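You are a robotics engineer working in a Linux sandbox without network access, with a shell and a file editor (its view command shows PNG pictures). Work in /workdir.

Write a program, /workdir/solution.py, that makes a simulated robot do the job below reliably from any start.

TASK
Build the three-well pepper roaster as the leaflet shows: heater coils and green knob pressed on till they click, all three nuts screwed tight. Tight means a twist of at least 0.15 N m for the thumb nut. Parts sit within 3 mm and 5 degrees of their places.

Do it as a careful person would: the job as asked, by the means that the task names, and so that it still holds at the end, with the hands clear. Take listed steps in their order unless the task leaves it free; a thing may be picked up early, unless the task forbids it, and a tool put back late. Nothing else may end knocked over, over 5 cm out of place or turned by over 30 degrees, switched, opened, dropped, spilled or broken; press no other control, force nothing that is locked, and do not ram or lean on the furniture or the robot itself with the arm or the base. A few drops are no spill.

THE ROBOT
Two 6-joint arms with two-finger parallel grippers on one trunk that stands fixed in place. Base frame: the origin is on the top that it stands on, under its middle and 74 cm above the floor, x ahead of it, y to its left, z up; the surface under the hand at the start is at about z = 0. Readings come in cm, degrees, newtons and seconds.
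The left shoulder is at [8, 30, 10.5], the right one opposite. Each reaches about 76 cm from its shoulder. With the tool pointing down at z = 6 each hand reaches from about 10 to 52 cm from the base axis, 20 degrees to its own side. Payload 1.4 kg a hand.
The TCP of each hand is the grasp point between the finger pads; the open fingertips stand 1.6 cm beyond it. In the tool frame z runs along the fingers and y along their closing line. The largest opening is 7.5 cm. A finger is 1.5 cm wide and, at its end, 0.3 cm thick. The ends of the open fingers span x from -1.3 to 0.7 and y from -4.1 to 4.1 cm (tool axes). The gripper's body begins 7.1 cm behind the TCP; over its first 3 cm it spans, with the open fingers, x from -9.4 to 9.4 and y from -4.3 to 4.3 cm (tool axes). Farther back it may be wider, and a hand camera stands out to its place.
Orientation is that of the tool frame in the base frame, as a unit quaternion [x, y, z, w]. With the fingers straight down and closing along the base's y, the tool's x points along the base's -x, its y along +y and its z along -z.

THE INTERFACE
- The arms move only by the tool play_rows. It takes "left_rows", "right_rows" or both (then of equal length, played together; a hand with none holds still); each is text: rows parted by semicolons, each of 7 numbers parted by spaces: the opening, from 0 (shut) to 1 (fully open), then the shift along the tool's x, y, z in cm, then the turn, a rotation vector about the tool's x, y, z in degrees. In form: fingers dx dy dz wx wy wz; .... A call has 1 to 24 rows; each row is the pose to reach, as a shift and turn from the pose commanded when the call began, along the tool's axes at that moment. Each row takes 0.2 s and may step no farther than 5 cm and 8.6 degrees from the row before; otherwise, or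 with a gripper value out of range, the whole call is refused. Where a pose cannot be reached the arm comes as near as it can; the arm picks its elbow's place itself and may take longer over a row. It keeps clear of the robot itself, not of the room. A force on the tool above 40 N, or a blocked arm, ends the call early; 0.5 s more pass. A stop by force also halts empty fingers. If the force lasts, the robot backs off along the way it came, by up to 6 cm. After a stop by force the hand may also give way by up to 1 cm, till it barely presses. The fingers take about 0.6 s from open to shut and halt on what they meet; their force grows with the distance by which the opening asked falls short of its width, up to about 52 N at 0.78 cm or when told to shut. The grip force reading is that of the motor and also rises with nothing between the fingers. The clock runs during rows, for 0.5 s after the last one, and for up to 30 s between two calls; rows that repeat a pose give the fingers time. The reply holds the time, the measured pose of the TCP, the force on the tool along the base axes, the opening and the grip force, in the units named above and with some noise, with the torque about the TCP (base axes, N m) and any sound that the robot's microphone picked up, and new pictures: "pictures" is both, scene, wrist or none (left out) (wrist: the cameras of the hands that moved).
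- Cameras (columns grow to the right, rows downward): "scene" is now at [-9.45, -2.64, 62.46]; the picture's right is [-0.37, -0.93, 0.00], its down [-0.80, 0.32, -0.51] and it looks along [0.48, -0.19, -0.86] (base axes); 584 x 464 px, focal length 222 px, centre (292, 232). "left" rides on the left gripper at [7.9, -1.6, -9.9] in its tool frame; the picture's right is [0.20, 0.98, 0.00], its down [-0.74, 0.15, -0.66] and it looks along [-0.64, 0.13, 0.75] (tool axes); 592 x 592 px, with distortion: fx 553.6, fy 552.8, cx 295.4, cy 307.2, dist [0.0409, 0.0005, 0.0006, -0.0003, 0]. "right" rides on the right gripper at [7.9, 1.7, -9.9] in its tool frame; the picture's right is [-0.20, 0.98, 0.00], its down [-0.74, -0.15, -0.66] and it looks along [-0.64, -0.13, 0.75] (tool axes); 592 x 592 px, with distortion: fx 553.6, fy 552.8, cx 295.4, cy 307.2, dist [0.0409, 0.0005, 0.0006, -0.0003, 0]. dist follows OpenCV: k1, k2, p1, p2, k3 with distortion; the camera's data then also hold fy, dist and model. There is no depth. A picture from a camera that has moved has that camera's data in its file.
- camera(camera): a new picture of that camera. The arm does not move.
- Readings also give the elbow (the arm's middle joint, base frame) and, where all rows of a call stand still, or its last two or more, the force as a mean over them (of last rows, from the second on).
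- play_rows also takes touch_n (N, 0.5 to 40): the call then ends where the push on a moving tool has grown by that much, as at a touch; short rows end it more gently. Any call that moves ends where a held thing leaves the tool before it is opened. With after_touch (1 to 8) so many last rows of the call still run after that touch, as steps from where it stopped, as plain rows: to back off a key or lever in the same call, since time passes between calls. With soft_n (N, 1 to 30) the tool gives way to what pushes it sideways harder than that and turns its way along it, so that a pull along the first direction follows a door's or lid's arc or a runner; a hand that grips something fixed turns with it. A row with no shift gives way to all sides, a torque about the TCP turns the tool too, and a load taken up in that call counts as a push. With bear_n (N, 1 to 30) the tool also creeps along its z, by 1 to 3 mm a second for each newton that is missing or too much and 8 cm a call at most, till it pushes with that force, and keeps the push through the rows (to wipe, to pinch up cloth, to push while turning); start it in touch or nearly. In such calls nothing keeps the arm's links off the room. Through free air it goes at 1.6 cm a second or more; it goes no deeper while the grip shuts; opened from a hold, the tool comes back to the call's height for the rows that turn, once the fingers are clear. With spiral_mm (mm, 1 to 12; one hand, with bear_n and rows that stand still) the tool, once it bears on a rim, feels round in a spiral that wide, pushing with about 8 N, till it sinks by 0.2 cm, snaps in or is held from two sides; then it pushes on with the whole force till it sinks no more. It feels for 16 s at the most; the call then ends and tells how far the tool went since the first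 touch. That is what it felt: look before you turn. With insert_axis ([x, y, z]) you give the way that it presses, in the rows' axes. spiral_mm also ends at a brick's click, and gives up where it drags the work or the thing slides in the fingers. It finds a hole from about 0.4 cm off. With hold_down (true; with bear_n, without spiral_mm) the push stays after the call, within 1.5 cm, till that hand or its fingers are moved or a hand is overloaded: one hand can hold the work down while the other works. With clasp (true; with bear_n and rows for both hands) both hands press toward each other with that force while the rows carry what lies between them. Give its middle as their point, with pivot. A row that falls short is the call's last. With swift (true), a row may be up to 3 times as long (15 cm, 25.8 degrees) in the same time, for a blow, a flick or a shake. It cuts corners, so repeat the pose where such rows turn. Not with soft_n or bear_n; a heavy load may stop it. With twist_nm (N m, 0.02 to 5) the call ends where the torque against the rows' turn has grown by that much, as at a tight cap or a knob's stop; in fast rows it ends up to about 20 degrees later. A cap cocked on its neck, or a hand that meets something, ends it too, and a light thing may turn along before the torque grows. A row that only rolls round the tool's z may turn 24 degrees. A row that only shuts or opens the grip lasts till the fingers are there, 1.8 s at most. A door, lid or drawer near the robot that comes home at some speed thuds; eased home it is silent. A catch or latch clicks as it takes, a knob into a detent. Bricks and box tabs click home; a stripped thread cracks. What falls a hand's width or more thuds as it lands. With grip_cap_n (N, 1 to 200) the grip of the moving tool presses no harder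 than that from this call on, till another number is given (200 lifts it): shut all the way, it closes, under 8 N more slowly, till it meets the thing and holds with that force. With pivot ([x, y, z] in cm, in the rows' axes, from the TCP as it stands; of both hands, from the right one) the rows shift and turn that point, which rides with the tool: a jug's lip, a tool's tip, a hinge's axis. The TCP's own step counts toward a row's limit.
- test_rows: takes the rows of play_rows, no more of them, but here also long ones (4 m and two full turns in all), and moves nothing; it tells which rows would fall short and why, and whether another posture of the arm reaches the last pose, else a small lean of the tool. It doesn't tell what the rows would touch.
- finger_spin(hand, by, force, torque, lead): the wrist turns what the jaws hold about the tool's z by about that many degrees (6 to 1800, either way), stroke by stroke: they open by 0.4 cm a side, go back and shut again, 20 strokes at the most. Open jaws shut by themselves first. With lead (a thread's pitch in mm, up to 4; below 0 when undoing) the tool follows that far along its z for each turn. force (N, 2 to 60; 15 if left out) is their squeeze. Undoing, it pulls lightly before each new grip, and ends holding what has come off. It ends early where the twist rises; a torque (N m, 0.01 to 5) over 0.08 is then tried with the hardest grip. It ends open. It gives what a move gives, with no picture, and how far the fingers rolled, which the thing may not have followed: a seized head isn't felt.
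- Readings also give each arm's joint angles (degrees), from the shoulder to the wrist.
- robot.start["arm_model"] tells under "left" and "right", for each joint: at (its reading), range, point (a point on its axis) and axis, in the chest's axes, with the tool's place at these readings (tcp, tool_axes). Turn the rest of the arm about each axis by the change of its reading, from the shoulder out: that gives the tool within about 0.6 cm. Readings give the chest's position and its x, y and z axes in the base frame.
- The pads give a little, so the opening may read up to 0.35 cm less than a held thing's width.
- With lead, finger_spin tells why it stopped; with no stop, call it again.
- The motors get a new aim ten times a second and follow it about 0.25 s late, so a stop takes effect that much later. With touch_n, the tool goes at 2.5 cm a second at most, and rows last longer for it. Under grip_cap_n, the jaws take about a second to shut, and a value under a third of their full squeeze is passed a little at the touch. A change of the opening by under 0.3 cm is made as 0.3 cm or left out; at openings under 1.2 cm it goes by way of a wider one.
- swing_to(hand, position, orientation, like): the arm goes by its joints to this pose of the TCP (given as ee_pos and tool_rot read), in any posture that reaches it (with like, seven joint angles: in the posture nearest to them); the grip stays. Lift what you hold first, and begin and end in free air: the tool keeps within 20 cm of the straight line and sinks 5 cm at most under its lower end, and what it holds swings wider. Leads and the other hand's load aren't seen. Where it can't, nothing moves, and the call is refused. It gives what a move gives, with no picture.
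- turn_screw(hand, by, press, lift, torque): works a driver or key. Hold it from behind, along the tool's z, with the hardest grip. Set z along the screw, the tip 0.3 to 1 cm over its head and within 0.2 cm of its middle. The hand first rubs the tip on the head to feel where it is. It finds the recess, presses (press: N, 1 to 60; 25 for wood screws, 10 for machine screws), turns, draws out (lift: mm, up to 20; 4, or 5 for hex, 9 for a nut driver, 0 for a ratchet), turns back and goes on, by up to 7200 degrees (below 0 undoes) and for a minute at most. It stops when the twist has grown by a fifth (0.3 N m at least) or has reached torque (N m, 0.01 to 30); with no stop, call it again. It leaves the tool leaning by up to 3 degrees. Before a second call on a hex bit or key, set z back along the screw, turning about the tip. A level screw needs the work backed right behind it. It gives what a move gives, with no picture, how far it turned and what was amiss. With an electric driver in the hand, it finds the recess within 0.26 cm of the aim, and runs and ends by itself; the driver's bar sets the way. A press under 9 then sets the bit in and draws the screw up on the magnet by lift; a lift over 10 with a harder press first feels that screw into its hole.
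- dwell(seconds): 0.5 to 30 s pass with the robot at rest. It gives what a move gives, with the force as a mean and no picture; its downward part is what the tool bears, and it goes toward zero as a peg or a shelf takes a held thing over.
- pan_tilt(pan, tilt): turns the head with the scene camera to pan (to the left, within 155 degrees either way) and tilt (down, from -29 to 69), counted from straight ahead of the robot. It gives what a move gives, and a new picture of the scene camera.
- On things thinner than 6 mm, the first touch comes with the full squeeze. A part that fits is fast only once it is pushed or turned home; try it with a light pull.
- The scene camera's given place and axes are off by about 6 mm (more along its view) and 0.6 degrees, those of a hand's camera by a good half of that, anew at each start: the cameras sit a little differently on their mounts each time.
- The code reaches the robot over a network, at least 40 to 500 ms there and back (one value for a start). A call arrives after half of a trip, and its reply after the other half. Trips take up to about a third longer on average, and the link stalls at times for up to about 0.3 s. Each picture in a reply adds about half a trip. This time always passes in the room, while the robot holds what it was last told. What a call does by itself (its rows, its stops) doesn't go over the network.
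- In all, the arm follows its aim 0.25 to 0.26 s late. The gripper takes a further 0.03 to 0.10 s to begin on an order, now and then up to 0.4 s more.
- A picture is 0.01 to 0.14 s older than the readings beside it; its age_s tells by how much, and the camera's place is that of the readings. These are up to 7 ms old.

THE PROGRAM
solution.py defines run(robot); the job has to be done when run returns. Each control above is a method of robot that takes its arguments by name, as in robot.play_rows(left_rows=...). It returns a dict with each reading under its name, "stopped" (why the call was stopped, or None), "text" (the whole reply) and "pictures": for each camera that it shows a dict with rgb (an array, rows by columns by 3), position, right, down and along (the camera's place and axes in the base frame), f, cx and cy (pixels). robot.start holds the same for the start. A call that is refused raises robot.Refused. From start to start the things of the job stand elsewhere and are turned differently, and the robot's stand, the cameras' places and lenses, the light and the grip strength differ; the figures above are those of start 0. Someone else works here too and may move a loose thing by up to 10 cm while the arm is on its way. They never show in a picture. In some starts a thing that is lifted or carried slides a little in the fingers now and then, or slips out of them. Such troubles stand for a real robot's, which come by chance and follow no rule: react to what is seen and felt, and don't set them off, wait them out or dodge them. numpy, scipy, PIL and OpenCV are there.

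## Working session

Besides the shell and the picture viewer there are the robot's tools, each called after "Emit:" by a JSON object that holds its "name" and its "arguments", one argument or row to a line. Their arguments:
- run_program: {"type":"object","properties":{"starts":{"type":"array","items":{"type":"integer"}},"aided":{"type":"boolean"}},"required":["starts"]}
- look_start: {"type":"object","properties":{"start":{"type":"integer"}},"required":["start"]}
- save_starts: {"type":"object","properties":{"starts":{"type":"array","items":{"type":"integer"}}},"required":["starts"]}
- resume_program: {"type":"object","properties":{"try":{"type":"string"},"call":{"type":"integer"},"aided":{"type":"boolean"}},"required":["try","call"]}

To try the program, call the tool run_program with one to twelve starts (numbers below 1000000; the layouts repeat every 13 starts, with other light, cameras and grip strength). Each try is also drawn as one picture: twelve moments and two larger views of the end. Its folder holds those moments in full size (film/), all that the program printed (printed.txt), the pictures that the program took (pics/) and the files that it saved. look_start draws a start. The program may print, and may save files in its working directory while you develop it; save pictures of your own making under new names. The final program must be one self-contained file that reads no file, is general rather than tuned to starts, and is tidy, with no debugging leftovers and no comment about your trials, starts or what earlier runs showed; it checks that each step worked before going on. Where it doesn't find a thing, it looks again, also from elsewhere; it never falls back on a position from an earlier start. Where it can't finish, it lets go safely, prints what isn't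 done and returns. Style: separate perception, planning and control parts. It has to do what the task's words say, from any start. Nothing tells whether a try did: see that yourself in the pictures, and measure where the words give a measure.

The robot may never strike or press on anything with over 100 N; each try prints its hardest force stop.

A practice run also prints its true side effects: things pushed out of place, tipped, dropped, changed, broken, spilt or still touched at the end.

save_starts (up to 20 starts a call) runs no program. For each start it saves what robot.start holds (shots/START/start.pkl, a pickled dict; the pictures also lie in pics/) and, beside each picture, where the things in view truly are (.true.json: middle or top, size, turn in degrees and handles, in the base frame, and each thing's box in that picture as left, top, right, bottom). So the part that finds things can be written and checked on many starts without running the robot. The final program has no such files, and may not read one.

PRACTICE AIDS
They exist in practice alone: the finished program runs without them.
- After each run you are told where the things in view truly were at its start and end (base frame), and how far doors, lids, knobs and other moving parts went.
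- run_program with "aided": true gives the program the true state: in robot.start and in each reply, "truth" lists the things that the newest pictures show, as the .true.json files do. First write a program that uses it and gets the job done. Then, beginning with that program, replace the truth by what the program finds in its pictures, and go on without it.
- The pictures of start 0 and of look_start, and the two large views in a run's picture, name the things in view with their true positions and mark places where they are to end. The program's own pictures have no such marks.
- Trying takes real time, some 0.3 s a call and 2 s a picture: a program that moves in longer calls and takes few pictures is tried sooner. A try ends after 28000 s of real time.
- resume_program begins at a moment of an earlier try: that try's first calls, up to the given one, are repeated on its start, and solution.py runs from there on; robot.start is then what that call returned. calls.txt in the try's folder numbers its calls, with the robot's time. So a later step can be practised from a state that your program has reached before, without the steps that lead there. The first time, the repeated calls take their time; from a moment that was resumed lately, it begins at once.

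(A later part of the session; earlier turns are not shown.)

```bash
cd /workdir/dev; cat p5_world.py
```

```text
# ======================================================================================
# Perception: one Kalman filter over the errors of arms and cameras and the parts' poses
# ======================================================================================
class Belief:
    def __init__(self):
        self.mean, self.cov = np.zeros(0), np.zeros((0, 0))

    def add(self, deviations):
        """New unknowns with these standard deviations. Gives their place in the state."""
        self.mean = np.r_[self.mean, np.zeros(len(deviations))]
        self.cov = block_diag(self.cov, np.diag(np.square(deviations)))
        return slice(len(self.mean) - len(deviations), len(self.mean))

    def fade(self, block, keep, root):
        """Keeps only a share of what is known about some unknowns, and adds noise to them."""
        keep = np.broadcast_to(keep, len(root))
        self.mean[block] *= keep
        self.cov[block] *= keep[:, None]
        self.cov[:, block] *= keep
        self.cov[block, block] += root @ root.T

    def learn(self, slopes, expected, fit):
        gain = self.cov @ slopes.T @ np.linalg.inv(expected)
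        self.mean += gain @ fit.twist
        self.cov -= gain @ (expected - fit.spread) @ gain.T
        self.cov = (self.cov + self.cov.T) / 2


class Mounted:
    """Something that rides on a carrier, or stands fixed if it has none, at a pose that is not known exactly."""

    def __init__(self, belief, carrier, local, root):
        self.belief, self.block = belief, belief.add(np.zeros(6))
        self.mount(carrier, local, root)

    def mount(self, carrier, local, root):
        self.carrier, self.local = carrier, local
        self.belief.fade(self.block, 0.0, root)

    def loosen(self, root):
        self.belief.fade(self.block, 1.0, root)

    @property
    def relative(self):
        return self.local @ twist_motion(self.belief.mean[self.block], ORIGIN)

    @property
    def frame(self):
        return self.relative if self.carrier is None else self.carrier.frame @ self.relative

    def slopes(self, pivot):
        """Its twist about the pivot for each unknown of the filter."""
        result = np.zeros((6, len(self.belief.mean))) if self.carrier is None else self.carrier.slopes(pivot)
        result[:, self.block] += frame_twists(self.frame, pivot)
        return result


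class Hand:
    """Where a tool truly is: the joints are off their readings by offsets, bending, play and a changing rest."""
    WOBBLE = np.array([0.1, 0.1, 0.1, 0.18, 0.18, 0.18])

    def __init__(self, belief, side):
        self.belief, self.side = belief, side
        self.stand = Mounted(belief, None, pose(SHOULDER[side]), spread_of(0.35, 0.35))
        self.blocks = [belief.add(deviations) for deviations in
                       ([1.5] * 6, [0.2, 0.06, 0.06, 0.5, 0.7, 0.7], [0.2] * 6, self.WOBBLE)]
        self.joints, self.lag, self.gap = None, np.zeros(6), WIDEST

    def read(self, joints, lag, gap):
        if self.joints is not None:
            keep = np.exp(-np.abs(joints - self.joints) / 15 - np.abs(joints - self.joints).max() / 60 - 0.003)
            self.belief.fade(self.blocks[-1], keep, np.diag(self.WOBBLE * np.sqrt(1 - keep ** 2)))
        self.joints, self.lag, self.gap = joints, lag, gap

    def _causes(self, joints, lag):
        torques = weight_torques(self.side, joints) + STIFFNESS * lag
        return [np.ones(6), torques, np.tanh(torques / (0.6 * STIFFNESS * FRICTION)), np.ones(6)]

    def errors(self, joints, lag=0.0):
        return sum(self.belief.mean[block] * cause for block, cause in zip(self.blocks, self._causes(joints, lag)))

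    @property
    def footing(self):
        return self.stand.frame @ pose(-SHOULDER[self.side])

    @property
    def true_joints(self):
        return self.joints + self.errors(self.joints, self.lag)

    @property
    def frame(self):
        return self.footing @ tool_pose(self.side, self.true_joints)

    def slopes(self, pivot):
        result, twists = self.stand.slopes(pivot), joint_twists(self.side, self.joints, pivot)
        for block, cause in zip(self.blocks, self._causes(self.joints, self.lag)):
            result[:, block] += twists * cause
        return result


class Part(Mounted):
    """A part on the table, in a hand or on the base. `play` is how it may shift unseen where it is now.

    It is `seated` once it sits on its `seat`, and `fast` once it needs no more pressing or turning.
    It is `suspect` as long as it may have fallen over unseen. `width` is what lay between the fingers when it was taken.
    """

    def __init__(self, belief, kind):
        super().__init__(belief, None, np.eye(4), spread_of(0, 0))
        self.kind, self.known, self.suspect, self.play = kind, False, False, spread_of(0, 0)
        self.seat, self.seated, self.fast = None, False, False
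        self.width, self.taken_from, self.failed_grasps, self.awkward_places = 0.0, None, [], []

    @property
    def place(self):
        return self.frame[:3, 3]

    @property
    def body(self):
        return Body(SHAPES[self.kind], self.frame)

    @property
    def fallen(self):
        return lean(self.frame) > 60

    @property
    def tilts(self):
        """The tilts at which it may rest on the table."""
        return (0, *FALLEN.get(self.kind, ())) if self.suspect else (0,)

    def rest_at(self, frame, doubt):
        """Takes the part to rest on the table near this pose."""
        tilt = min((*self.tilts, 180), key=lambda tilt: abs(tilt - lean(frame)))
        rest, turning = resting(self.kind, tilt), 1.5 if tilt % 180 else float(self.kind in PERIOD)
        spot = pose(Body(SHAPES[self.kind], frame).middle * (1, 1, 0), about_z(bearing(frame[:3, 2 if tilt % 180 else 0])))
        to_own = frame_twists(inverse(rest), ORIGIN)
        self.mount(None, spot @ rest, to_own @ spread_of((doubt, doubt, 0.01), (0.03, 0.03, 8.0 * turning)))
        self.known, self.play = True, to_own @ spread_of((0.1, 0.1, 0), (0, 0, 0.6 * turning))

    def ride(self, hand, relative):
        """Takes the part to be held. It can slide along the pads and swivel between them."""
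        self.play = frame_twists(inverse(relative), ORIGIN) @ spread_of((0.07, 0.025, 0.07), (0.35, 0.9, 0.35))
        self.play[5] *= 1.0 if self.kind in PERIOD else 0.01
        self.mount(hand, relative, 1.5 * self.play)
        self.suspect = False

    def sit_on(self, base, local):
        self.play = spread_of(0.06, (0.4, 0.4, 0.4 * (self.kind in PERIOD)))
        self.mount(base, local, self.play)


SPOTS, BACK_ROW = table_grid(2.0) + 0.7 * UP, np.arange(*TABLE_Y)


class World:
    """All that the program knows about where things are."""

    def __init__(self):
        self.belief = Belief()
        self.hands = {side: Hand(self.belief, side) for side in SHOULDER}
        self.cameras = {side: Mounted(self.belief, hand, CAMERA_MOUNT[side], spread_of((0.28, 0.28, 0.6), 0.3))
                        for side, hand in self.hands.items()}
        self.cameras["scene"] = Mounted(self.belief, None, np.eye(4), spread_of((0.5, 0.5, 1.0), 0.5))
        self.gains = {name: np.ones(3) for name in self.cameras}
        self.parts = [Part(self.belief, kind) for kind, count in COUNTS.items() for _ in range(count)]
        self.base = self.parts[0]
        self.uncalibrated, self.bounds = set(SHOULDER), (47.0, 50.0, -75.0)
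        self.beside_leaflet = np.zeros(len(BACK_ROW), bool)
        self.unsearched, self.vacated = np.ones(SPOTS.shape[:2]), []

    def bodies(self, without=()):
        return [part.body for part in self.parts if part.known and part not in without]

    def take_bounds(self):
        """The leaflet stands just behind the parts, and the room ends some way beside them."""
        bodies = self.bodies(without=[part for part in self.parts if part.suspect or part.fallen])
        self.bounds = (max([self.bounds[0]] + [body.place[0] + body.solids[0].radius - 0.5 for body in bodies]),
                       max([self.bounds[1]] + [body.place[1] + 18 for body in bodies]),
                       min([self.bounds[2]] + [body.place[1] - 25 for body in bodies]))

    def note_leaflet(self, view):
        """Where the mat shows behind the parts, the leaflet does not stand."""
        pixels = view.project([[(53, y, z) for y in BACK_ROW] for z in (7, 9, 11, 13)])
        free = (is_blue(view.sample(view.rgb, pixels)) & (view.sight(pixels) > 1e3)).all(0)
        self.beside_leaflet |= ndimage.binary_opening(free, np.ones(7))

    def view(self, name, picture):
        """A picture, with its colours balanced and its camera where it is believed to be."""
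        view = View(picture)
        gain = view.mat_gain()
        self.gains[name] = self.gains[name] if gain is None else gain
        view.balance(self.gains[name])
        view.camera = self.cameras[name]
        if name == "scene":
            view.camera.local = view.frame
        view.frame = view.camera.frame
        return view

    def mask_robot(self, view):
        mask, cover = view.silhouette(), view.cover
        for side, hand in self.hands.items():
            blocks = [carry(hand.frame, block) for block in hand_blocks(side, hand.gap)]
            capsules = arm_capsules(side, hand.true_joints)
            if view.camera.carrier is hand:
                cover = view.distances(blocks[:-1])
            else:
                mask |= view.silhouette(blocks, capsules + [(SHOULDER[side] * (1, 1, 0), SHOULDER[side], 4.5)])
        view.cover = ndimage.minimum_filter(np.where(mask, 0, cover), 7 if view.camera.carrier else 3)

    def _measure(self, view, thing, pivot, size, sketch):
        """Fits an outline within what the filter allows."""
        slopes = thing.slopes(pivot) - view.camera.slopes(pivot)
        sight = pivot - view.eye
        pixel = np.linalg.norm(sight) / view.focal[0]
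        noise = block_diag((0.015 + 0.35 * pixel) ** 2 * np.eye(3) + (0.35 * pixel / size) ** 2 * np.outer(sight, sight),
                           (0.05 + 30 * pixel / size) ** 2 * np.eye(3))
        expected = slopes @ self.belief.cov @ slopes.T + noise
        fit = fit_outline(sketch, pivot, expected)
        fit.slopes, fit.expected = slopes, expected
        return fit

    def _accept(self, view, fit, least_share, least_count):
        """Learns from a fit if it is good."""
        fit.good = (fit.share >= least_share and fit.count >= least_count
                    and fit.twist @ np.linalg.solve(fit.expected, fit.twist) < 40)
        if fit.good:
            self.belief.learn(fit.slopes, fit.expected, fit)
            view.frame = view.camera.frame
        return fit.good

    def observe_fingers(self, view):
        """Learns how a hand's camera sits from where it shows its own fingers."""
        hand = view.camera.carrier
        frame, blocks = hand.frame, finger_blocks(hand.gap)

        def sketch(motion, coarseness, _):
            return finger_outline(view, [carry(motion @ frame, block) for block in blocks], 5 * coarseness)
        return self._accept(view, self._measure(view, hand, frame[:3, 3], 4.0, sketch), 0.6, 40)

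    def _match(self, view, part):
        body, others = part.body, self.bodies(without=[part])
        spacing = np.clip(0.2 * body.radius * view.focal[0] / np.linalg.norm(body.middle - view.eye), 1.5, 5.0)

        def sketch(motion, coarseness, beyond):
            return body_outline(view, Body(body.solids, motion @ body.frame), others, spacing * coarseness, beyond)
        return self._measure(view, part, body.middle, max(body.radius, body.height / 2), sketch)

    def find(self, view, part, doubts=(0, 3, 9), least_share=0.45):
        """Looks for a part where it is believed to be, allowing for a shift only if that explains the picture better."""
        before, best = self.belief.cov.copy(), None
        for doubt in doubts:
            part.loosen(doubt * part.play)
            fit = self._match(view, part)
            if best is None or (fit.count > 1.15 * best.count + 3 and fit.share > best.share + 0.08):
                best, loosened = fit, self.belief.cov
            self.belief.cov = before.copy()
            if best.share > 0.62:
                break
        self.belief.cov = loosened
        if not self._accept(view, best, least_share, 10):
            self.belief.cov = before
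        return best

    def find_held(self, view, part):
        """Observes a part in the fingers, even one that has swivelled far. The dark knob may hardly show there."""
        return (self.find(view, part, least_share=0.35).good or self.find(view, part, (20, 35), 0.5).good
                or part.kind == "knob")

    def edges_in_view(self, view, part):
        """About how many pixels of its outline a part should show."""
        if not (part.known and (part in self.built() or view.covers(part.body))):
            return 0
        spacing = np.clip(0.5 * part.body.radius * view.focal[0] / np.linalg.norm(part.place - view.eye), 2.0, 9.0)
        return spacing * len(body_outline(view, part.body, self.bodies(without=[part]), spacing))

    def find_all(self, view, parts):
        """Observes those of the parts that show in a view, beginning with the one that shows most.

        Gives the fits of those that ought to show well.
        """
        edges, fits = {part: self.edges_in_view(view, part) for part in parts}, {}
        for part in sorted(parts, key=edges.get, reverse=True):
            if edges[part] >= 60:
                fits[part] = self.find(view, part, (0, 3) if edges[part] >= 400 or part.carrier is None else (0,))
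        return {part: fit for part, fit in fits.items() if edges[part] >= (150 if view.camera.carrier else 90)}

    def built(self):
        return [part for part in self.parts if part.known and self.base in (part, part.carrier)]

    def lose(self, part):
        """Gives up where a part was believed to be, and makes the table round there due for a search."""
        self.vacated.append((part.kind, part.body.middle))
        nearness = np.exp(-0.5 * (np.linalg.norm((SPOTS - part.place)[..., :2], axis=-1) / 8) ** 2)
        self.unsearched = np.maximum(self.unsearched, 0.15 + 10 * nearness)
        part.known = part.seated = part.fast = False
        part.suspect = True

    def note_pop(self):
        """Something that had clicked home has come off: the one that is nearest to a hand."""
        fitted = [part for part in self.parts if part.kind in PRESSED and (part.fast or isinstance(part.carrier, Hand))]
        if fitted:
            part = min(fitted, key=lambda part: min(np.linalg.norm(hand.frame[:3, 3] - part.body.middle)
                                                    for hand in self.hands.values()))
            part.seated = part.fast = False
            part.loosen(3 * part.play)

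    def is_there(self, view, part):
        """Observes a part on the table. A faint outline is excused where no mat shows in its place."""
        fit = self.find(view, part)
        if fit.good or mat_showing(view, part.body, self.bodies(without=[part])) > 0.08:
            return fit.good
        return self.find(view, part, (0,), 0.3).share > 0.18

    def check_loose(self, view, without=()):
        """Observes the parts on the table. Gives those that are not where they were, and are now lost."""
        fits = self.find_all(view, [part for part in self.parts[1:] if part.carrier is None and part not in without])
        gone = [part for part, fit in fits.items()
                if fit.share < 0.3 and mat_showing(view, part.body, self.bodies(without=[part])) > 0.22]
        for part in gone:
            self.lose(part)
        return gone

    def note_searched(self, view):
        spots = SPOTS.reshape(-1, 3)
        away = np.linalg.norm(spots - view.eye, axis=1)
        seen = ((view.depth(spots) > 5) & (view.sight(view.project(spots), 25) > away)
                & (cast(view.eye, unit(spots - view.eye), self.bodies() + FEET)[0] > away - 0.5))
        left = np.clip(away / 150, 0.05, 1) ** 2 if view.camera.carrier else 0.4
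        self.unsearched *= np.where(seen, left, 1.0).reshape(self.unsearched.shape)

    def likeliest_spot(self, part):
        """Where to look next for a part, or None if all has been searched."""
        near_base = np.exp(-(np.linalg.norm(SPOTS - self.base.place, axis=-1) / 50) ** 2) if self.base.known else 1.0
        chances = self.unsearched * near_base * self.free_for(part, SPOTS) * self.within_bounds(SPOTS, -2.0, -2.0)
        chances = ndimage.gaussian_filter(chances, 3.0, mode="constant")
        if chances.max() < 0.004:
            return None
        spot = SPOTS[np.unravel_index(np.argmax(chances), chances.shape)]
        self.unsearched *= 1 - 0.7 * np.exp(-0.5 * (np.linalg.norm(SPOTS - spot, axis=-1) / 7) ** 2)
        return spot

    def within_bounds(self, places, margin, aside):
        back, left, right = self.bounds
        x, y = places[..., 0], places[..., 1]
        return (x > 8 + margin) & (x < back - margin) & (y < left - aside) & (y > right + aside)

    def free_for(self, part, places, margin=-0.8):
        """Whether the part's middle could be over each of these places. With a margin, the others count in full."""
        radius = SHAPES[part.kind][0].radius
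        free = np.all([np.linalg.norm(places - foot.place, axis=-1) > 5 + max(2 * margin, 0) for foot in FEET], axis=0)
        for other in self.parts:
            if other.known and other is not part and other.carrier is None:
                body = other.body
                reach = np.hypot(body.radius, other.fallen * body.height / 2) if margin > 0 else body.solids[0].radius
                free &= np.linalg.norm((places - body.middle)[..., :2], axis=-1) > radius + reach + margin
        return free

    def neighbours(self, part):
        """The loose parts close to one, the nearest first."""
        gaps = {other: flat_distance(other.body.middle, part.body.middle) - other.body.radius for other in self.parts[1:]
                if other.known and other.carrier is None and other is not part}
        return [other for other in sorted(gaps, key=gaps.get) if gaps[other] < part.body.height + 5]

    def missing(self, *kinds):
        return [part for part in self.parts if not part.known and (part.kind in kinds or not kinds)]

    def _try_at(self, view, part, frames):
        """Takes a part to rest near that one of these poses which the picture bears out best, if any."""
        def merit(frame):
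            part.rest_at(frame, 1.0)
            return self._match(view, part).merit
        part.rest_at(max(frames, key=merit) if len(frames) > 1 else frames[0], 1.0)
        part.known = (in_the_open(view, part.body, self.bodies(without=[part])) > 0.35
                      and self.find(view, part, (0,), 0.5 if part.suspect else 0.55).good
                      and self.free_for(part, part.body.middle * (1, 1, 0)))

    def search(self, view, kind):
        """Looks anywhere in the picture for the parts of this kind that are not known.

        A place from which such a part was lost is believed again only from a hand's camera.
        """
        missing = self.missing(kind)
        if not missing:
            return
        barred = [place for lost, place in self.vacated if lost == kind and view.camera.carrier is None]
        likely = [found for tilt in missing[0].tilts for found in
                  likely_poses(view, kind, tilt, lambda places: self.free_for(missing[0], places), len(missing) + 3)]
        for _, frame in sorted(likely, key=lambda found: -found[0]):
            place = Body(SHAPES[kind], frame).middle * (1, 1, 0)
            if missing and self.free_for(missing[0], place) and all(flat_distance(place, old) > 1.5 for old in barred):
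                yaws = range(0, 120, 20) if kind in PERIOD else [0]
                self._try_at(view, missing[0], [frame @ pose(rotation=about_z(yaw)) for yaw in yaws])
                missing = self.missing(kind)

    def identify(self, view, part):
        """Tells from a close view how a suspect part rests, about where it is believed to be. Else it is lost.

        The outline gives the way of its axis, and the shading tells which end is its top. With a nut, only memory can.
        """
        place, believed = part.body.middle * (1, 1, 0), part.frame
        heading = bearing(believed[:3, 2 if part.fallen else 0])
        self._try_at(view, part, [pose(place, about_z(heading + yaw)) @ resting(part.kind, tilt)
                                  for tilt in part.tilts for yaw in yaws_of(part.kind, tilt)])
        if not part.known:
            part.rest_at(believed, 1.0)
            return self.lose(part)
        body, rival = part.body, Body(SHAPES[part.kind], part.body.upended)
        if (shading_favours(view, rival, body, self.bodies(without=[part])) if part.kind in EITHER_END
                else part.kind == "nut" and rival.frame[:3, 2] @ believed[:3, 2] > 0.5):
            self._try_at(view, part, [rival.frame])

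    def orient_base(self, view):
        """The bare base looks alike every third of a turn, but for its control box."""
        frames = [self.base.frame @ pose(rotation=about_z(yaw)) for yaw in (0, 120, 240)]
        showing = [box_showing(view, frame) for frame in frames]
        if self.base.known and max(showing) > showing[0] + 0.25:
            self.base.rest_at(frames[np.argmax(showing)], 0.5)
            self.find(view, self.base)
```

```bash
cd /workdir/dev; cat p6_plan.py
```

```text
# ======================================================================================
# Planning: free space, routes and viewpoints. Joint angles here are the true ones.
# ======================================================================================
FAR_ENOUGH, TRAVEL_GAP, SLANT, LEAST_ROOM, HARDEST_PRESS = 4.0, 2.5, 8.0, 2.5, 42.0
JOINT_WEIGHTS = np.array([1.0, 1.0, 1.0, 0.6, 0.6, 0.4])


class Trouble(Exception):
    """A step cannot go on as planned."""


def _skin(block, spacing):
    """Points on the sides and ends of a block."""
    rings = [ring for low, high in zip(block, block[1:]) for ring in
             np.linspace(low, high, 2 + int(np.linalg.norm(high - low, axis=1).max() / spacing))[:-1]] + [block[-1]]
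    lines = [(ring[k], ring[k - 1]) for ring in rings for k in range(4)]
    lines += [((ring[0] + ring[3]) / 2, (ring[1] + ring[2]) / 2) for ring in (block[0], block[-1])]
    return np.vstack([np.linspace(start, end, 1 + int(np.linalg.norm(end - start) / spacing), endpoint=False)
                      for start, end in lines])


def _beads(capsules):
    """Capsules as strings of spheres, in rows of x, y, z and radius."""
    return np.vstack([np.linspace(np.r_[start, radius], np.r_[end, radius], 2 + int(np.linalg.norm(end - start) / radius))
                      for start, end, radius in capsules])


def _as_beads(points, radius):
    return np.c_[points, np.broadcast_to(radius, len(points))]


_FINGER_SKIN = np.vstack([_skin(corners(FINGER[:4]), 0.6), _skin(corners(FINGER[3:]), 1.1)])
FINGER_BEADS = _as_beads(_FINGER_SKIN, 0.035 * (TIP - _FINGER_SKIN[:, 2]))
CASE_BEADS = {side: np.vstack([_as_beads(_skin(block, 1.3), margin)
                               for block, margin in zip(hand_blocks(side, 0)[2:], (0.4, 1.2))]) for side in SHOULDER}


def hand_beads(side, gap):
    one = FINGER_BEADS + (0, gap / 2, 0, 0)
    return np.vstack([CASE_BEADS[side], one, one * (1, -1, 1, 1)])


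def body_beads(body):
    beads = []
    for solid in body.solids:
        angles = np.linspace(0, 2 * np.pi, 6 + int(5 * solid.radius), endpoint=False)
        for height in np.linspace(solid.foot, solid.top, 2 + int((solid.top - solid.foot) / 3)):
            beads.append(np.c_[solid.x + solid.radius * np.cos(angles), solid.y + solid.radius * np.sin(angles),
                               np.full(len(angles), height)])
    return _as_beads(carry(body.frame, np.vstack(beads)), 0.0)


def body_gap(beads, body):
    """The least distance between spheres and a body, up to FAR_ENOUGH."""
    local = (beads[:, :3] - body.place) @ body.frame[:3, :3]
    reach = FAR_ENOUGH + beads[:, 3]
    near = (local[:, 2] < body.height + reach) & (np.hypot(local[:, 0], local[:, 1]) < body.radius + reach)
    if not near.any():
        return FAR_ENOUGH
    (x, y, z), radii, least = local[near].T, beads[near, 3], FAR_ENOUGH
    for solid in body.solids:
        aside = np.hypot(x - solid.x, y - solid.y) - solid.radius
        for hole_x, hole_y, radius in solid.holes:
            aside = np.maximum(aside, radius - np.hypot(x - hole_x, y - hole_y))
        above = np.maximum(solid.foot - z, z - solid.top)
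        distance = np.where((aside > 0) & (above > 0), np.hypot(aside, above), np.maximum(aside, above))
        least = min(least, (distance - radii).min())
    return least


class Space:
    """The room that one arm has, with what it holds, among the things as they are now believed to be.

    With `alone`, the other arm is taken to be parked. Below `floor` there may be things that are not known.
    """

    def __init__(self, world, side, load=None, ignore=(), alone=False, floor=0.0):
        self.side, self.floor, hand = side, floor, world.hands[side]
        self.footing, self.errors, self.here = hand.footing, hand.errors(hand.joints), hand.true_joints
        self.bodies = world.bodies(without=[load, *ignore]) + FEET
        self.load = np.zeros((0, 4)) if load is None else body_beads(Body(SHAPES[load.kind], load.relative))
        other = OTHER[side]
        joints = PARKED[other] if alone else world.hands[other].true_joints
        gripper = [(*carry(tool_pose(other, joints), [(x, 0, -7), (0, 0, -1)]), 4.5) for x in (-7, 7)]
        self.robot = np.vstack([_beads([POLE]), _beads(arm_capsules(other, joints) + gripper) + (0, 0, 0, 1.8)])
        self.back, self.left, self.right = world.bounds
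        self.beside_leaflet = ndimage.distance_transform_edt(np.pad(world.beside_leaflet, 1))[1:-1] - 2.0

    def tool_at(self, joints):
        return self.footing @ tool_pose(self.side, joints)

    def room(self, joints):
        return -90.0 if joints is None else joint_room(joints - self.errors)

    def solve(self, tool, room=LEAST_ROOM):
        joints = joints_for(self.side, inverse(self.footing) @ tool)
        return joints if self.room(joints) >= room else None

    def can_press(self, joints, point):
        """Whether the soft arm can be commanded far enough beyond a posture to press its hardest at a point."""
        aim = joints + bearing_down(self.side, joints, HARDEST_PRESS, point)
        return self.room(aim) >= 0 and guard_gap(self.side, aim - self.errors) >= 0.6

    def gap(self, joints, opening, table=True):
        return self.gaps(joints, opening, table)[0]

    def gaps(self, joints, opening, table=True):
        """The least distance of arm, hand and load from all that they keep clear of, and from the parts alone.

        Without `table`, the fingers may go near that.
        """
        tool, capsules = self.tool_at(joints), arm_capsules(self.side, joints)
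        held = np.vstack([hand_beads(self.side, opening), self.load])
        held[:, :3] = carry(tool, held[:, :3])
        upper, lower = _beads(capsules[:2]), _beads(capsules[2:])
        beads = np.vstack([lower, held])
        x, y, z, radii = beads.T
        beside = np.interp(y, BACK_ROW, self.beside_leaflet)
        leaflet = np.max([0.88 * (self.back + 0.52 * z - x), z - 28, np.where(beside > 0, beside, -99.0)], axis=0)
        walls = np.min([leaflet, 72 - x, self.left - y, y - self.right], axis=0)
        over_table = (z - radii)[:None if table else len(lower) + len(CASE_BEADS[self.side])]
        coarse = np.vstack([upper, lower, held[::12] + (0, 0, 0, 1.0)])
        limits = [(walls - radii).min(), over_table.min() - self.floor, 2 * guard_gap(self.side, joints - self.errors) - 1.0,
                  (cdist(coarse[:, :3], self.robot[:, :3]) - coarse[:, 3:] - self.robot[:, 3]).min() - 1.0]
        low, high, least = (beads[:, :3] - radii[:, None]).min(0), (beads[:, :3] + radii[:, None]).max(0), FAR_ENOUGH
        for body in self.bodies:
            reach = max(body.radius, body.height) + FAR_ENOUGH
            if (body.place > low - reach).all() and (body.place < high + reach).all():
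                least = min(least, body_gap(beads, body))
        return np.array([min(least, *limits), least])

    def raised(self, joints, height):
        """A posture with the TCP above its present place, leaning and drawn in no more than the arm needs."""
        tool = self.tool_at(joints)
        if tool[2, 3] >= height:
            return joints
        out = unit((tool[:3, 3] - SHOULDER[self.side]) * (1, 1, 0))
        changes = [(pull, pitch) for pull in (0, 2, 5, 9, 14, -3, -7, -12) for pitch in range(0, 66, 3)]
        for pull, pitch in sorted(changes, key=lambda change: 4 * abs(change[0]) + change[1]):
            found = self.solve(pose(np.r_[tool[:2, 3], height] - pull * out, turn(pitch * np.cross(out, UP)) @ tool[:3, :3]))
            if found is not None:
                return found
        return joints

    def ascent(self, joints, height, slant=0.0):
        """Postures on the way up to a height. With `slant`, the hand first backs off so far along its fingers."""
        steps, tool = [joints], self.tool_at(joints)
        if slant and tool[2, 3] < height:
            backing = (self.solve(tool @ pose(-share * slant * UP), 0.0) for share in (0.25, 0.5, 0.75, 1.0))
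            steps += takewhile(lambda found: found is not None, backing)
        start = self.tool_at(steps[-1])[2, 3]
        for level in np.linspace(start, height, 2 + int(max(height - start, 0) / 3.5))[1:]:
            steps.append(self.raised(steps[-1], level))
        return steps

    def escape(self, height, opening):
        """The way up to a height: upright, unless backing off along the fingers keeps clearer of things."""
        paths = [self.dense(self.ascent(self.here, height, slant)) for slant in (0.0, SLANT)]
        crowding = [sum(np.exp(-2 * self.gap(joints, opening)) for joints in path) for path in paths]
        return paths[int(crowding[1] < 0.7 * crowding[0] - 0.3)]

    def stride(self, start, end):
        """The length of a move, with turns counted as the way that they take the hand's corners."""
        motion = inverse(self.tool_at(start)) @ self.tool_at(end)
        return max(np.linalg.norm(motion[:3, 3]), 0.55 * np.linalg.norm(turn_vector(motion[:3, :3])),
                   0.45 * np.abs(end - start).max())

    def dense(self, stops):
        return np.vstack([np.linspace(start, end, 1 + int(self.stride(start, end) / 1.5), endpoint=False)
                          for start, end in zip(stops, stops[1:])] + [stops[-1]])

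    def _plain_paths(self, start, goal, slants):
        """The straight way, and those over the top at rising heights, at last with the arm drawn in."""
        lowest = min(self.tool_at(joints)[2, 3] for joints in (start, goal))
        tops = [0.0] + [top for top in (8, 12, 16, 20, 24, 28, 33, 39) if top > lowest]
        for folded, top, slant in product((False, True), tops, product(*slants)):
            up, down = self.ascent(start, top, slant[0]), self.ascent(goal, top, slant[1])[::-1]
            between = [np.r_[end[0], PARKED[self.side][1:5], end[5]] for end in (up[-1], down[0])] if folded else []
            yield self.dense(up + between + down)

    def _winding_path(self, start, goal, clear):
        """Grows a tree of clear steps from each end till the two meet, and straightens the way through them."""
        chance, trees = np.random.default_rng(0), [[[start]], [[goal]]]

        def grow(tree, target, most):
            branch = min(tree, key=lambda stops: np.linalg.norm((stops[-1] - target) * JOINT_WEIGHTS))
            steps = list(takewhile(clear, self.dense([branch[-1], target])[1:most]))
            tree += [branch + [steps[-1]]] if steps else []
            return branch + steps[-1:]

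        for count in range(300):
            one, other = trees[count % 2], trees[1 - count % 2]
            target = one[chance.integers(len(one))][-1] + chance.normal(0, chance.choice((5, 20)), 6) / JOINT_WEIGHTS
            half = grow(one, np.clip(target, JOINT_LOW + 8, JOINT_HIGH - 8), 8)
            rest = grow(other, half[-1], None)
            if np.allclose(half[-1], rest[-1]):
                stops = (half + rest[-2::-1])[::-1 if count % 2 else 1]
                for index in range(len(stops) - 2, 0, -1):
                    if all(map(clear, self.dense([stops[index - 1], stops[index + 1]]))):
                        del stops[index]
                return self.dense(stops)
        raise Trouble(f"the {self.side} arm has no clear way")

    def route(self, goal, opening):
        """A clear path to these joint angles, and the gaps along it. Near its ends it may come as close as they do."""
        ends = [(self.tool_at(joints)[:3, 3], self.gaps(joints, opening)) for joints in (self.here, goal)]

        def clear(joints, margin=1.0):
            place = self.tool_at(joints)[:3, 3]
            allowed = [np.minimum(0.7 * gaps, gaps) - 0.15 + 0.2 * np.linalg.norm(place - end) for end, gaps in ends]
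            return (self.gaps(joints, opening) >= np.minimum(margin, np.min(allowed, axis=0))).all()

        slants = [(0.0, SLANT) if gaps[0] < 1.5 else (0.0,) for _, gaps in ends]
        margins = (TRAVEL_GAP, 1.6, 1.0, 0.6)
        plain = (path for margin, paths in zip(margins, tee(self._plain_paths(self.here, goal, slants), len(margins)))
                 for path in paths if all(clear(joints, margin) for first in range(4) for joints in path[first::4]))
        path = next(plain, None)
        path = self._winding_path(self.here, goal, clear) if path is None else path
        return path, np.array([self.gap(joints, opening) for joints in path])

    def viewpoints(self, target, distance, elevations, azimuths):
        """Postures from which the hand's camera sees a point, the handiest first."""
        found, mount = [], inverse(CAMERA_MOUNT[self.side])
        for elevation in elevations:
            for azimuth in azimuths:
                camera = about_z(azimuth) @ about_y(-90 - elevation)
                for roll in range(0, 360, 30):
                    frame = pose(target - distance * camera[:, 2], camera @ about_z(roll) @ about_x(-9))
                    joints = self.solve(frame @ mount, 6.0)
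                    if joints is not None and abs(joints[4] - 90) < 60:
                        found.append(joints)
        for joints in sorted(found, key=lambda joints: np.linalg.norm((joints - self.here) * JOINT_WEIGHTS)):
            if self.gap(joints, WIDEST) >= TRAVEL_GAP + 0.5:
                yield joints


# ======================================================================================
# Planning: where the parts go, and how to hold them
# ======================================================================================
class Grip:
    """How a kind of part is handled.

    tip: height of the fingertips on the part; width: what lies between them; aside: a wall pinch's way from the axis;
    opening, release: the gap before taking it and after; gates: heights over its seat at which it enters a guide;
    rest: the height to which it sinks without being pressed or turned; coax: the push that may help it into a guide;
    circle: the radius in which it feels for its last guide, if it hides that from the camera.
    """

    def __init__(self, tip, width, opening, release, gates, rest=0.0, aside=0.0, coax=0.0, circle=0.0):
        self.tip, self.width, self.opening, self.release = tip, width, opening, release
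        self.gates, self.rest, self.aside, self.coax, self.circle = gates, rest, aside, coax, circle


GRIPS = {"coil": Grip(5.3, 7.0, WIDEST, WIDEST, (0.65,), rest=0.12, coax=5.0),
         "well": Grip(8.6, 6.0, WIDEST, 7.2, (7.4,)),
         "shell": Grip(8.8, 0.35, 2.6, 1.4, (13.2, 8.2, 1.45), aside=8.86, circle=0.35),
         "plate": Grip(0.9, 1.6, 3.6, 3.0, (2.0,)),
         "nut": Grip(0.35, 2.25, 4.0, 3.6, (1.6,), rest=0.7, coax=3.0),
         "lid": Grip(1.75, 1.75, 3.8, 3.2, (0.7,)),
         "knob": Grip(0.45, 2.6, 4.4, 3.2, (0.95,), rest=0.3, coax=6.0)}
SEATS = {"coil": [ring + FLOOR * UP for ring in RINGS], "well": [ring + FLOOR * UP for ring in RINGS],
         "shell": [LEDGE * UP], "plate": [13.6 * UP], "nut": [rod + 14.0 * UP for rod in RODS],
         "lid": [ring + 13.7 * UP for ring in RINGS], "knob": [SHAFT + 2.3 * UP]}
HOVER, NUT_GRIP_LIFT, THREAD_PITCH, BEST_MERIT = 1.0, 0.25, 0.1, 2.8
PITCHES = (0, 7, 14, 21, 28, 35, 42, 50, -10, -20, -28, -36)


def lowest_fingertip(tool):
    return carry(tool, corners(FINGER[:2]))[..., 2].min()


def grasp_pose(kind, pitch, flank):
    """The tool's pose in the frame of a part that it takes with heading zero."""
    grip, rotation = GRIPS[kind], hand_rotation(0.0, pitch)
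    depth = Body(SHAPES[kind], np.eye(4)).height - grip.tip
    pad = rotation @ (-0.15, 0.0, TIP - 0.45 * depth)
    return pose((-pad[0], flank * grip.aside, grip.tip - lowest_fingertip(pose(rotation=rotation))), rotation)


def clearing_lift(body, tool):
    """How far the open hand rises from a pose to be clear of a body."""
    return body.levels[1] - lowest_fingertip(tool) + HOVER


def hand_clears(side, kind, hold):
    """Whether the gripper's body and the camera stay off a part that is held this way."""
    case = CASE_BEADS[side]
    return body_gap(_as_beads(carry(hold, case[:, :3]), case[:, 3]), Body(SHAPES[kind], np.eye(4))) >= 0.5


class Stance:
    """A way to stand at a part or a seat: the part's yaw in the frame of that place, and how good it is."""

    def __init__(self, yaw, merit):
        self.yaw, self.merit = yaw, merit


def comfort(gap):
    return np.sqrt(gap) if gap > 0.1 else 3.2 * gap


def best_stance(space, frame, grasp, lifts, opening, yaws, least_gap):
    """Of the yaws of a grasp about a frame's axis, the one with the most room at the lifts (highest first), or None."""
    reachable = []
    for yaw in yaws:
        tool, postures = frame @ pose(rotation=about_z(yaw)) @ grasp, []
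        for lift in lifts:
            postures.append(space.solve(shifted(tool, lift * UP), LEAST_ROOM if least_gap > 0 else 1.0))
            if postures[-1] is None:
                break
        else:
            room = min(space.room(joints) for joints in postures)
            twisted = max(abs(joints[4] - 90) + 0.25 * abs(joints[5]) for joints in postures)
            reachable.append((0.08 * min(room, 12.0) - 0.006 * twisted, yaw, postures))
    best = None
    for ease, yaw, postures in sorted(reachable, key=lambda found: -found[0]):
        gaps = []
        for joints in postures:
            gaps.append(min(space.gap(joints, opening, table=False), 1.5))
            merit = ease + comfort(min(gaps)) + 0.5 * comfort(gaps[0])
            if gaps[-1] < least_gap or (best is not None and merit <= best.merit):
                break
        else:
            best = Stance(yaw, merit)
    return best


def pick_stance(space, part, grasp, opening, yaws):
    lift = clearing_lift(part.body, part.frame @ grasp)
    return best_stance(space, part.frame, grasp, (lift, 0.0, lift / 2), opening, yaws, 0.1)


def seat_stance(space, kind, seat, grasp, turned=0.0, least_gap=0.05):
    """`turned` is the yaw of the grasp on a part that has to sit the right way round."""
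    grip = GRIPS[kind]
    top = max(grip.gates[0] + HOVER + 0.5, clearing_lift(Body(SHAPES[kind], seat), seat @ grasp))
    yaws = turned + np.arange(0, 360, PERIOD.get(kind, 2 if kind == "knob" else 6))
    if kind in PRESSED:
        postures = [space.solve(seat @ pose(rotation=about_z(yaw)) @ grasp) for yaw in yaws]
        yaws = [yaw for yaw, joints in zip(yaws, postures)
                if joints is not None and space.can_press(joints, seat[:3, 3])]
    bottom = NUT_GRIP_LIFT if kind == "nut" else 0.0
    return best_stance(space, seat, grasp, [top, *np.arange(bottom, top - 1, 2.0)], grip.release, yaws,
                       least_gap - 0.45 * (kind == "knob"))


class Plan:
    """Which arm takes a part, the tool's pose on the part, and how good the stances for taking and setting down are.

    `width` is what will lie between the fingers, and `opening` their gap before that.
    """

    def __init__(self, side, pitch, hold, width, opening, taking, merit):
        self.side, self.pitch, self.hold, self.width, self.opening = side, pitch, hold, width, opening
        self.taking, self.merit = taking, merit


def plan_transfer(world, part, seat):
    """The best plan for bringing a part to a seat, or None. Grasps that have failed on it are shunned.

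    A nut that is hard to get at may be taken with the hand leaning sideways: it squares itself between the pads.
    """
    grip, best = GRIPS[part.kind], None
    spaces = [Space(world, side, None, [part], alone=True) for side in SHOULDER]
    leans = list(product(PITCHES, [0])) + (list(product((-20, -28), (-16, 16))) if part.kind == "nut" else [])
    for (pitch, roll), space, flank in product(leans, spaces, (-1, 1) if grip.aside else (0,)):
        cost = 0.022 * abs(pitch) + 0.02 * abs(roll) + 0.25 * part.failed_grasps.count((space.side, pitch))
        cost += 0.04 * max(pitch - 30, 0) * (part.kind in PRESSED)
        grasp = grasp_pose(part.kind, pitch, flank)
        outdone = best is not None and (BEST_MERIT - cost < best.merit or (roll and best.taking > 2))
        if outdone or not hand_clears(space.side, part.kind, grasp):
            continue
        leaning = pose((0.7 + 0.032 * abs(roll)) * UP, about_x(roll)) @ pose(-0.7 * UP) @ grasp
        for yaws in [[yaw] for yaw in range(0, 360, 6)] if part.kind in PERIOD else [range(0, 360, 6)]:
            pick = pick_stance(space, part, leaning, grip.opening, yaws)
            stance = pick and seat_stance(space, part.kind, seat, grasp, pick.yaw)
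            if stance:
                merit = 0.7 * min(pick.merit, stance.merit) + 0.3 * stance.merit - cost
                if best is None or merit > best.merit:
                    hold = pose(rotation=about_z(pick.yaw)) @ leaning
                    best = Plan(space.side, pitch, hold, grip.width, grip.opening, pick.merit, merit)
    return best


def plan_turning(spaces, seat):
    """The arm and grasp that turn a nut on this seat farthest in a stroke, with the stroke's first and last yaw."""
    found = []
    for space, pitch in product(spaces, PITCHES[1:6]):
        grasp = grasp_pose("nut", pitch, 0)

        def fits(yaw):
            tool = seat @ pose(rotation=about_z(yaw)) @ grasp
            postures = [space.solve(shifted(tool, lift * UP), 5.0) for lift in (NUT_GRIP_LIFT, 1.0, 2.5)]
            return (all(joints is not None for joints in postures) and abs(postures[0][4] - 90) < 40
                    and space.gap(postures[0], GRIPS["nut"].opening, table=False) > 0.15)
        stance = seat_stance(space, "nut", seat, grasp)
        if stance:
            first, last = (stance.yaw + step * len(list(takewhile(fits, stance.yaw + step * np.arange(1, 30))))
                           for step in (3.0, -3.0))
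            found.append((first - last - 1.5 * pitch, space.side, grasp, first, last))
    if not found:
        raise Trouble("no arm can turn the nut")
    return max(found, key=lambda choice: choice[0])[1:]


def free_spots(world, part):
    """A few places on the table where a part can be stood, spread over the best reach of the arms."""
    places, body, spots = table_grid(2.0).reshape(-1, 3), part.body, []
    places = places[world.free_for(part, places, 3.5) & world.within_bounds(places, body.radius + 3, 14)]
    awkwardness = [abs(flat_distance(np.abs(place), SHOULDER["left"]) - 30) + 0.15 * abs(place[1]) for place in places]
    for place in places[np.argsort(awkwardness, kind="stable")]:
        if len(spots) < 12 and all(flat_distance(place, spot) > 7 for spot in spots + part.awkward_places):
            spots.append(place)
    return [pose(spot) for spot in spots]


# A fallen part is held at one of these heights on its axis, and falls upright when it is let go within this tilt.
WAISTS = {"coil": (5.8, 3.7, 1.6), "well": (9.2, 7.4, 5.0, 2.0), "nut": (0.7,), "lid": (0.95,), "knob": (0.7,)}
STEADY = {"coil": 15, "well": 12, "shell": 30, "plate": 30, "nut": 35, "lid": 65, "knob": 35}
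ON_ITS_SIDE, ON_ITS_HEAD = 2.0, 4.0


def off_table(tool):
    return shifted(tool, max(0.3 - lowest_fingertip(tool), 0.0) * UP)


def plan_setting_down(space, kind, hold, opening, spots, to_beat=-9.0):
    """The merit and the tool's pose for putting a part down, or None.

    It is stood upright if the hold allows that. Else it is laid across the arm's reach, from where it is easy to right,
    and at worst it is left on its head.
    """
    best = None
    tilts = [(0, 0.0)] + [(sign * share * STEADY[kind], 0.5 * share) for share in (0.5, 1) for sign in (-1, 1)]
    tilts += [(sign * (tilt + more), ON_ITS_SIDE + tilt / 500 + more / 150)
              for tilt in FALLEN.get(kind, ())[:1] for more in (0, 12, 25) for sign in (-1, 1)] + [(180, ON_ITS_HEAD)]
    square = pose(rotation=about_z(90 - bearing(hold[:3, 1]))) @ hold
    for (tilt, cost), spot in product(tilts, spots):
        if BEST_MERIT - cost < to_beat + 0.2:
            break
        grasp = off_table(resting(kind, tilt) @ square)
        if carry(grasp, CASE_BEADS[space.side][:, :3])[:, 2].min() < 0.5:
            continue
        lift = clearing_lift(Body(SHAPES[kind], resting(kind, tilt)), grasp) + 1.0
        outward = bearing(spot[:3, 3] - SHOULDER[space.side]) + 180 * (tilt < 0)
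        yaws = [yaw for yaw in range(0, 360, 12) if abs(tilt) < 90 or 65 < abs(wrapped(yaw - outward)) < 135]
        stance = best_stance(space, spot, grasp, (0.0, lift, lift / 2), opening, yaws, 0.3)
        if stance and stance.merit - cost > to_beat:
            to_beat = stance.merit - cost
            best = to_beat, spot @ pose(rotation=about_z(stance.yaw)) @ grasp
    return best


def holds_across(part):
    """The pitches and the tool's poses on a fallen part at which the fingers close on the level, across its axis."""
    pad = np.array([-0.2, 0.0, TIP - min(0.6 * part.body.radius, 1.2)])
    headings = bearing(part.frame[:3, 2]) + np.arange(0, 360, 180 if lean(part.frame) < 160 else 20)
    for waist, heading, pitch in product(WAISTS[part.kind], headings, range(-42, 57, 7)):
        rotation = hand_rotation(heading, pitch)
        yield pitch, inverse(part.frame) @ off_table(pose(carry(part.frame, waist * UP) - rotation @ pad, rotation))


def plan_righting(world, part):
    """The best plan for standing a fallen part up. Failing that, for laying it on its side with more room. Or None."""
    width, spots, choices, best = 2 * part.body.radius, free_spots(world, part), [], None
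    opening = min(width + 1.8, WIDEST)
    for space in (Space(world, side, None, [part], alone=True) for side in SHOULDER):
        for pitch, hold in holds_across(part):
            pick = hand_clears(space.side, part.kind, hold) and pick_stance(space, part, hold, opening, [0])
            if pick:
                cost = 0.006 * abs(pitch) + 0.25 * part.failed_grasps.count((space.side, pitch))
                choices.append((0.5 * pick.merit - cost, space, pitch, hold))
    for taking, space, pitch, hold in sorted(choices, key=lambda choice: -choice[0]):
        found = plan_setting_down(space, part.kind, hold, opening, spots, -9.0 if best is None else best.merit - taking)
        if found:
            best = Plan(space.side, pitch, hold, width, opening, taking, taking + found[0])
    return best


def plan_shifting(world, part):
    """A plan for taking a part only to put it down elsewhere, or None."""
    if part.fallen:
        return plan_righting(world, part)
    return next(filter(None, (plan_transfer(world, part, spot) for spot in free_spots(world, part)[:6])), None)


def next_transfer(world, kind):
    """Pairs the loose parts of a kind with the free seats. Gives the next pair, with its plan if there is one.

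    A hard seat comes early, while there is room round it, and a part that is hard to take comes late, likewise.
    """
    parts = [part for part in world.parts if part.kind == kind and part.known]
    free = [seat for seat in SEATS[kind] if not any(part.seated and part.seat is seat for part in parts)]
    loose = [part for part in parts if not part.seated and not part.fallen]
    loose = [part for part in loose if part.carrier is world.base][:1] or loose
    plans = [[plan_transfer(world, part, world.base.frame @ pose(seat))
              if part.carrier is None or part.seat is seat else None for seat in free] for part in loose]
    merits = np.array([[-9.0 if plan is None else plan.merit for plan in row] for row in plans])
    rows = np.arange(len(loose))
    pairing = min(permutations(range(len(free)), len(loose)), key=lambda order: np.exp(-2 * merits[rows, order]).sum())
    chosen = [(part, free[column], row[column]) for part, row, column in zip(loose, plans, pairing)]
    return min(chosen, key=lambda pair: np.inf if pair[2] is None else pair[2].merit + 5 * max(2.4 - pair[2].taking, 0))
```

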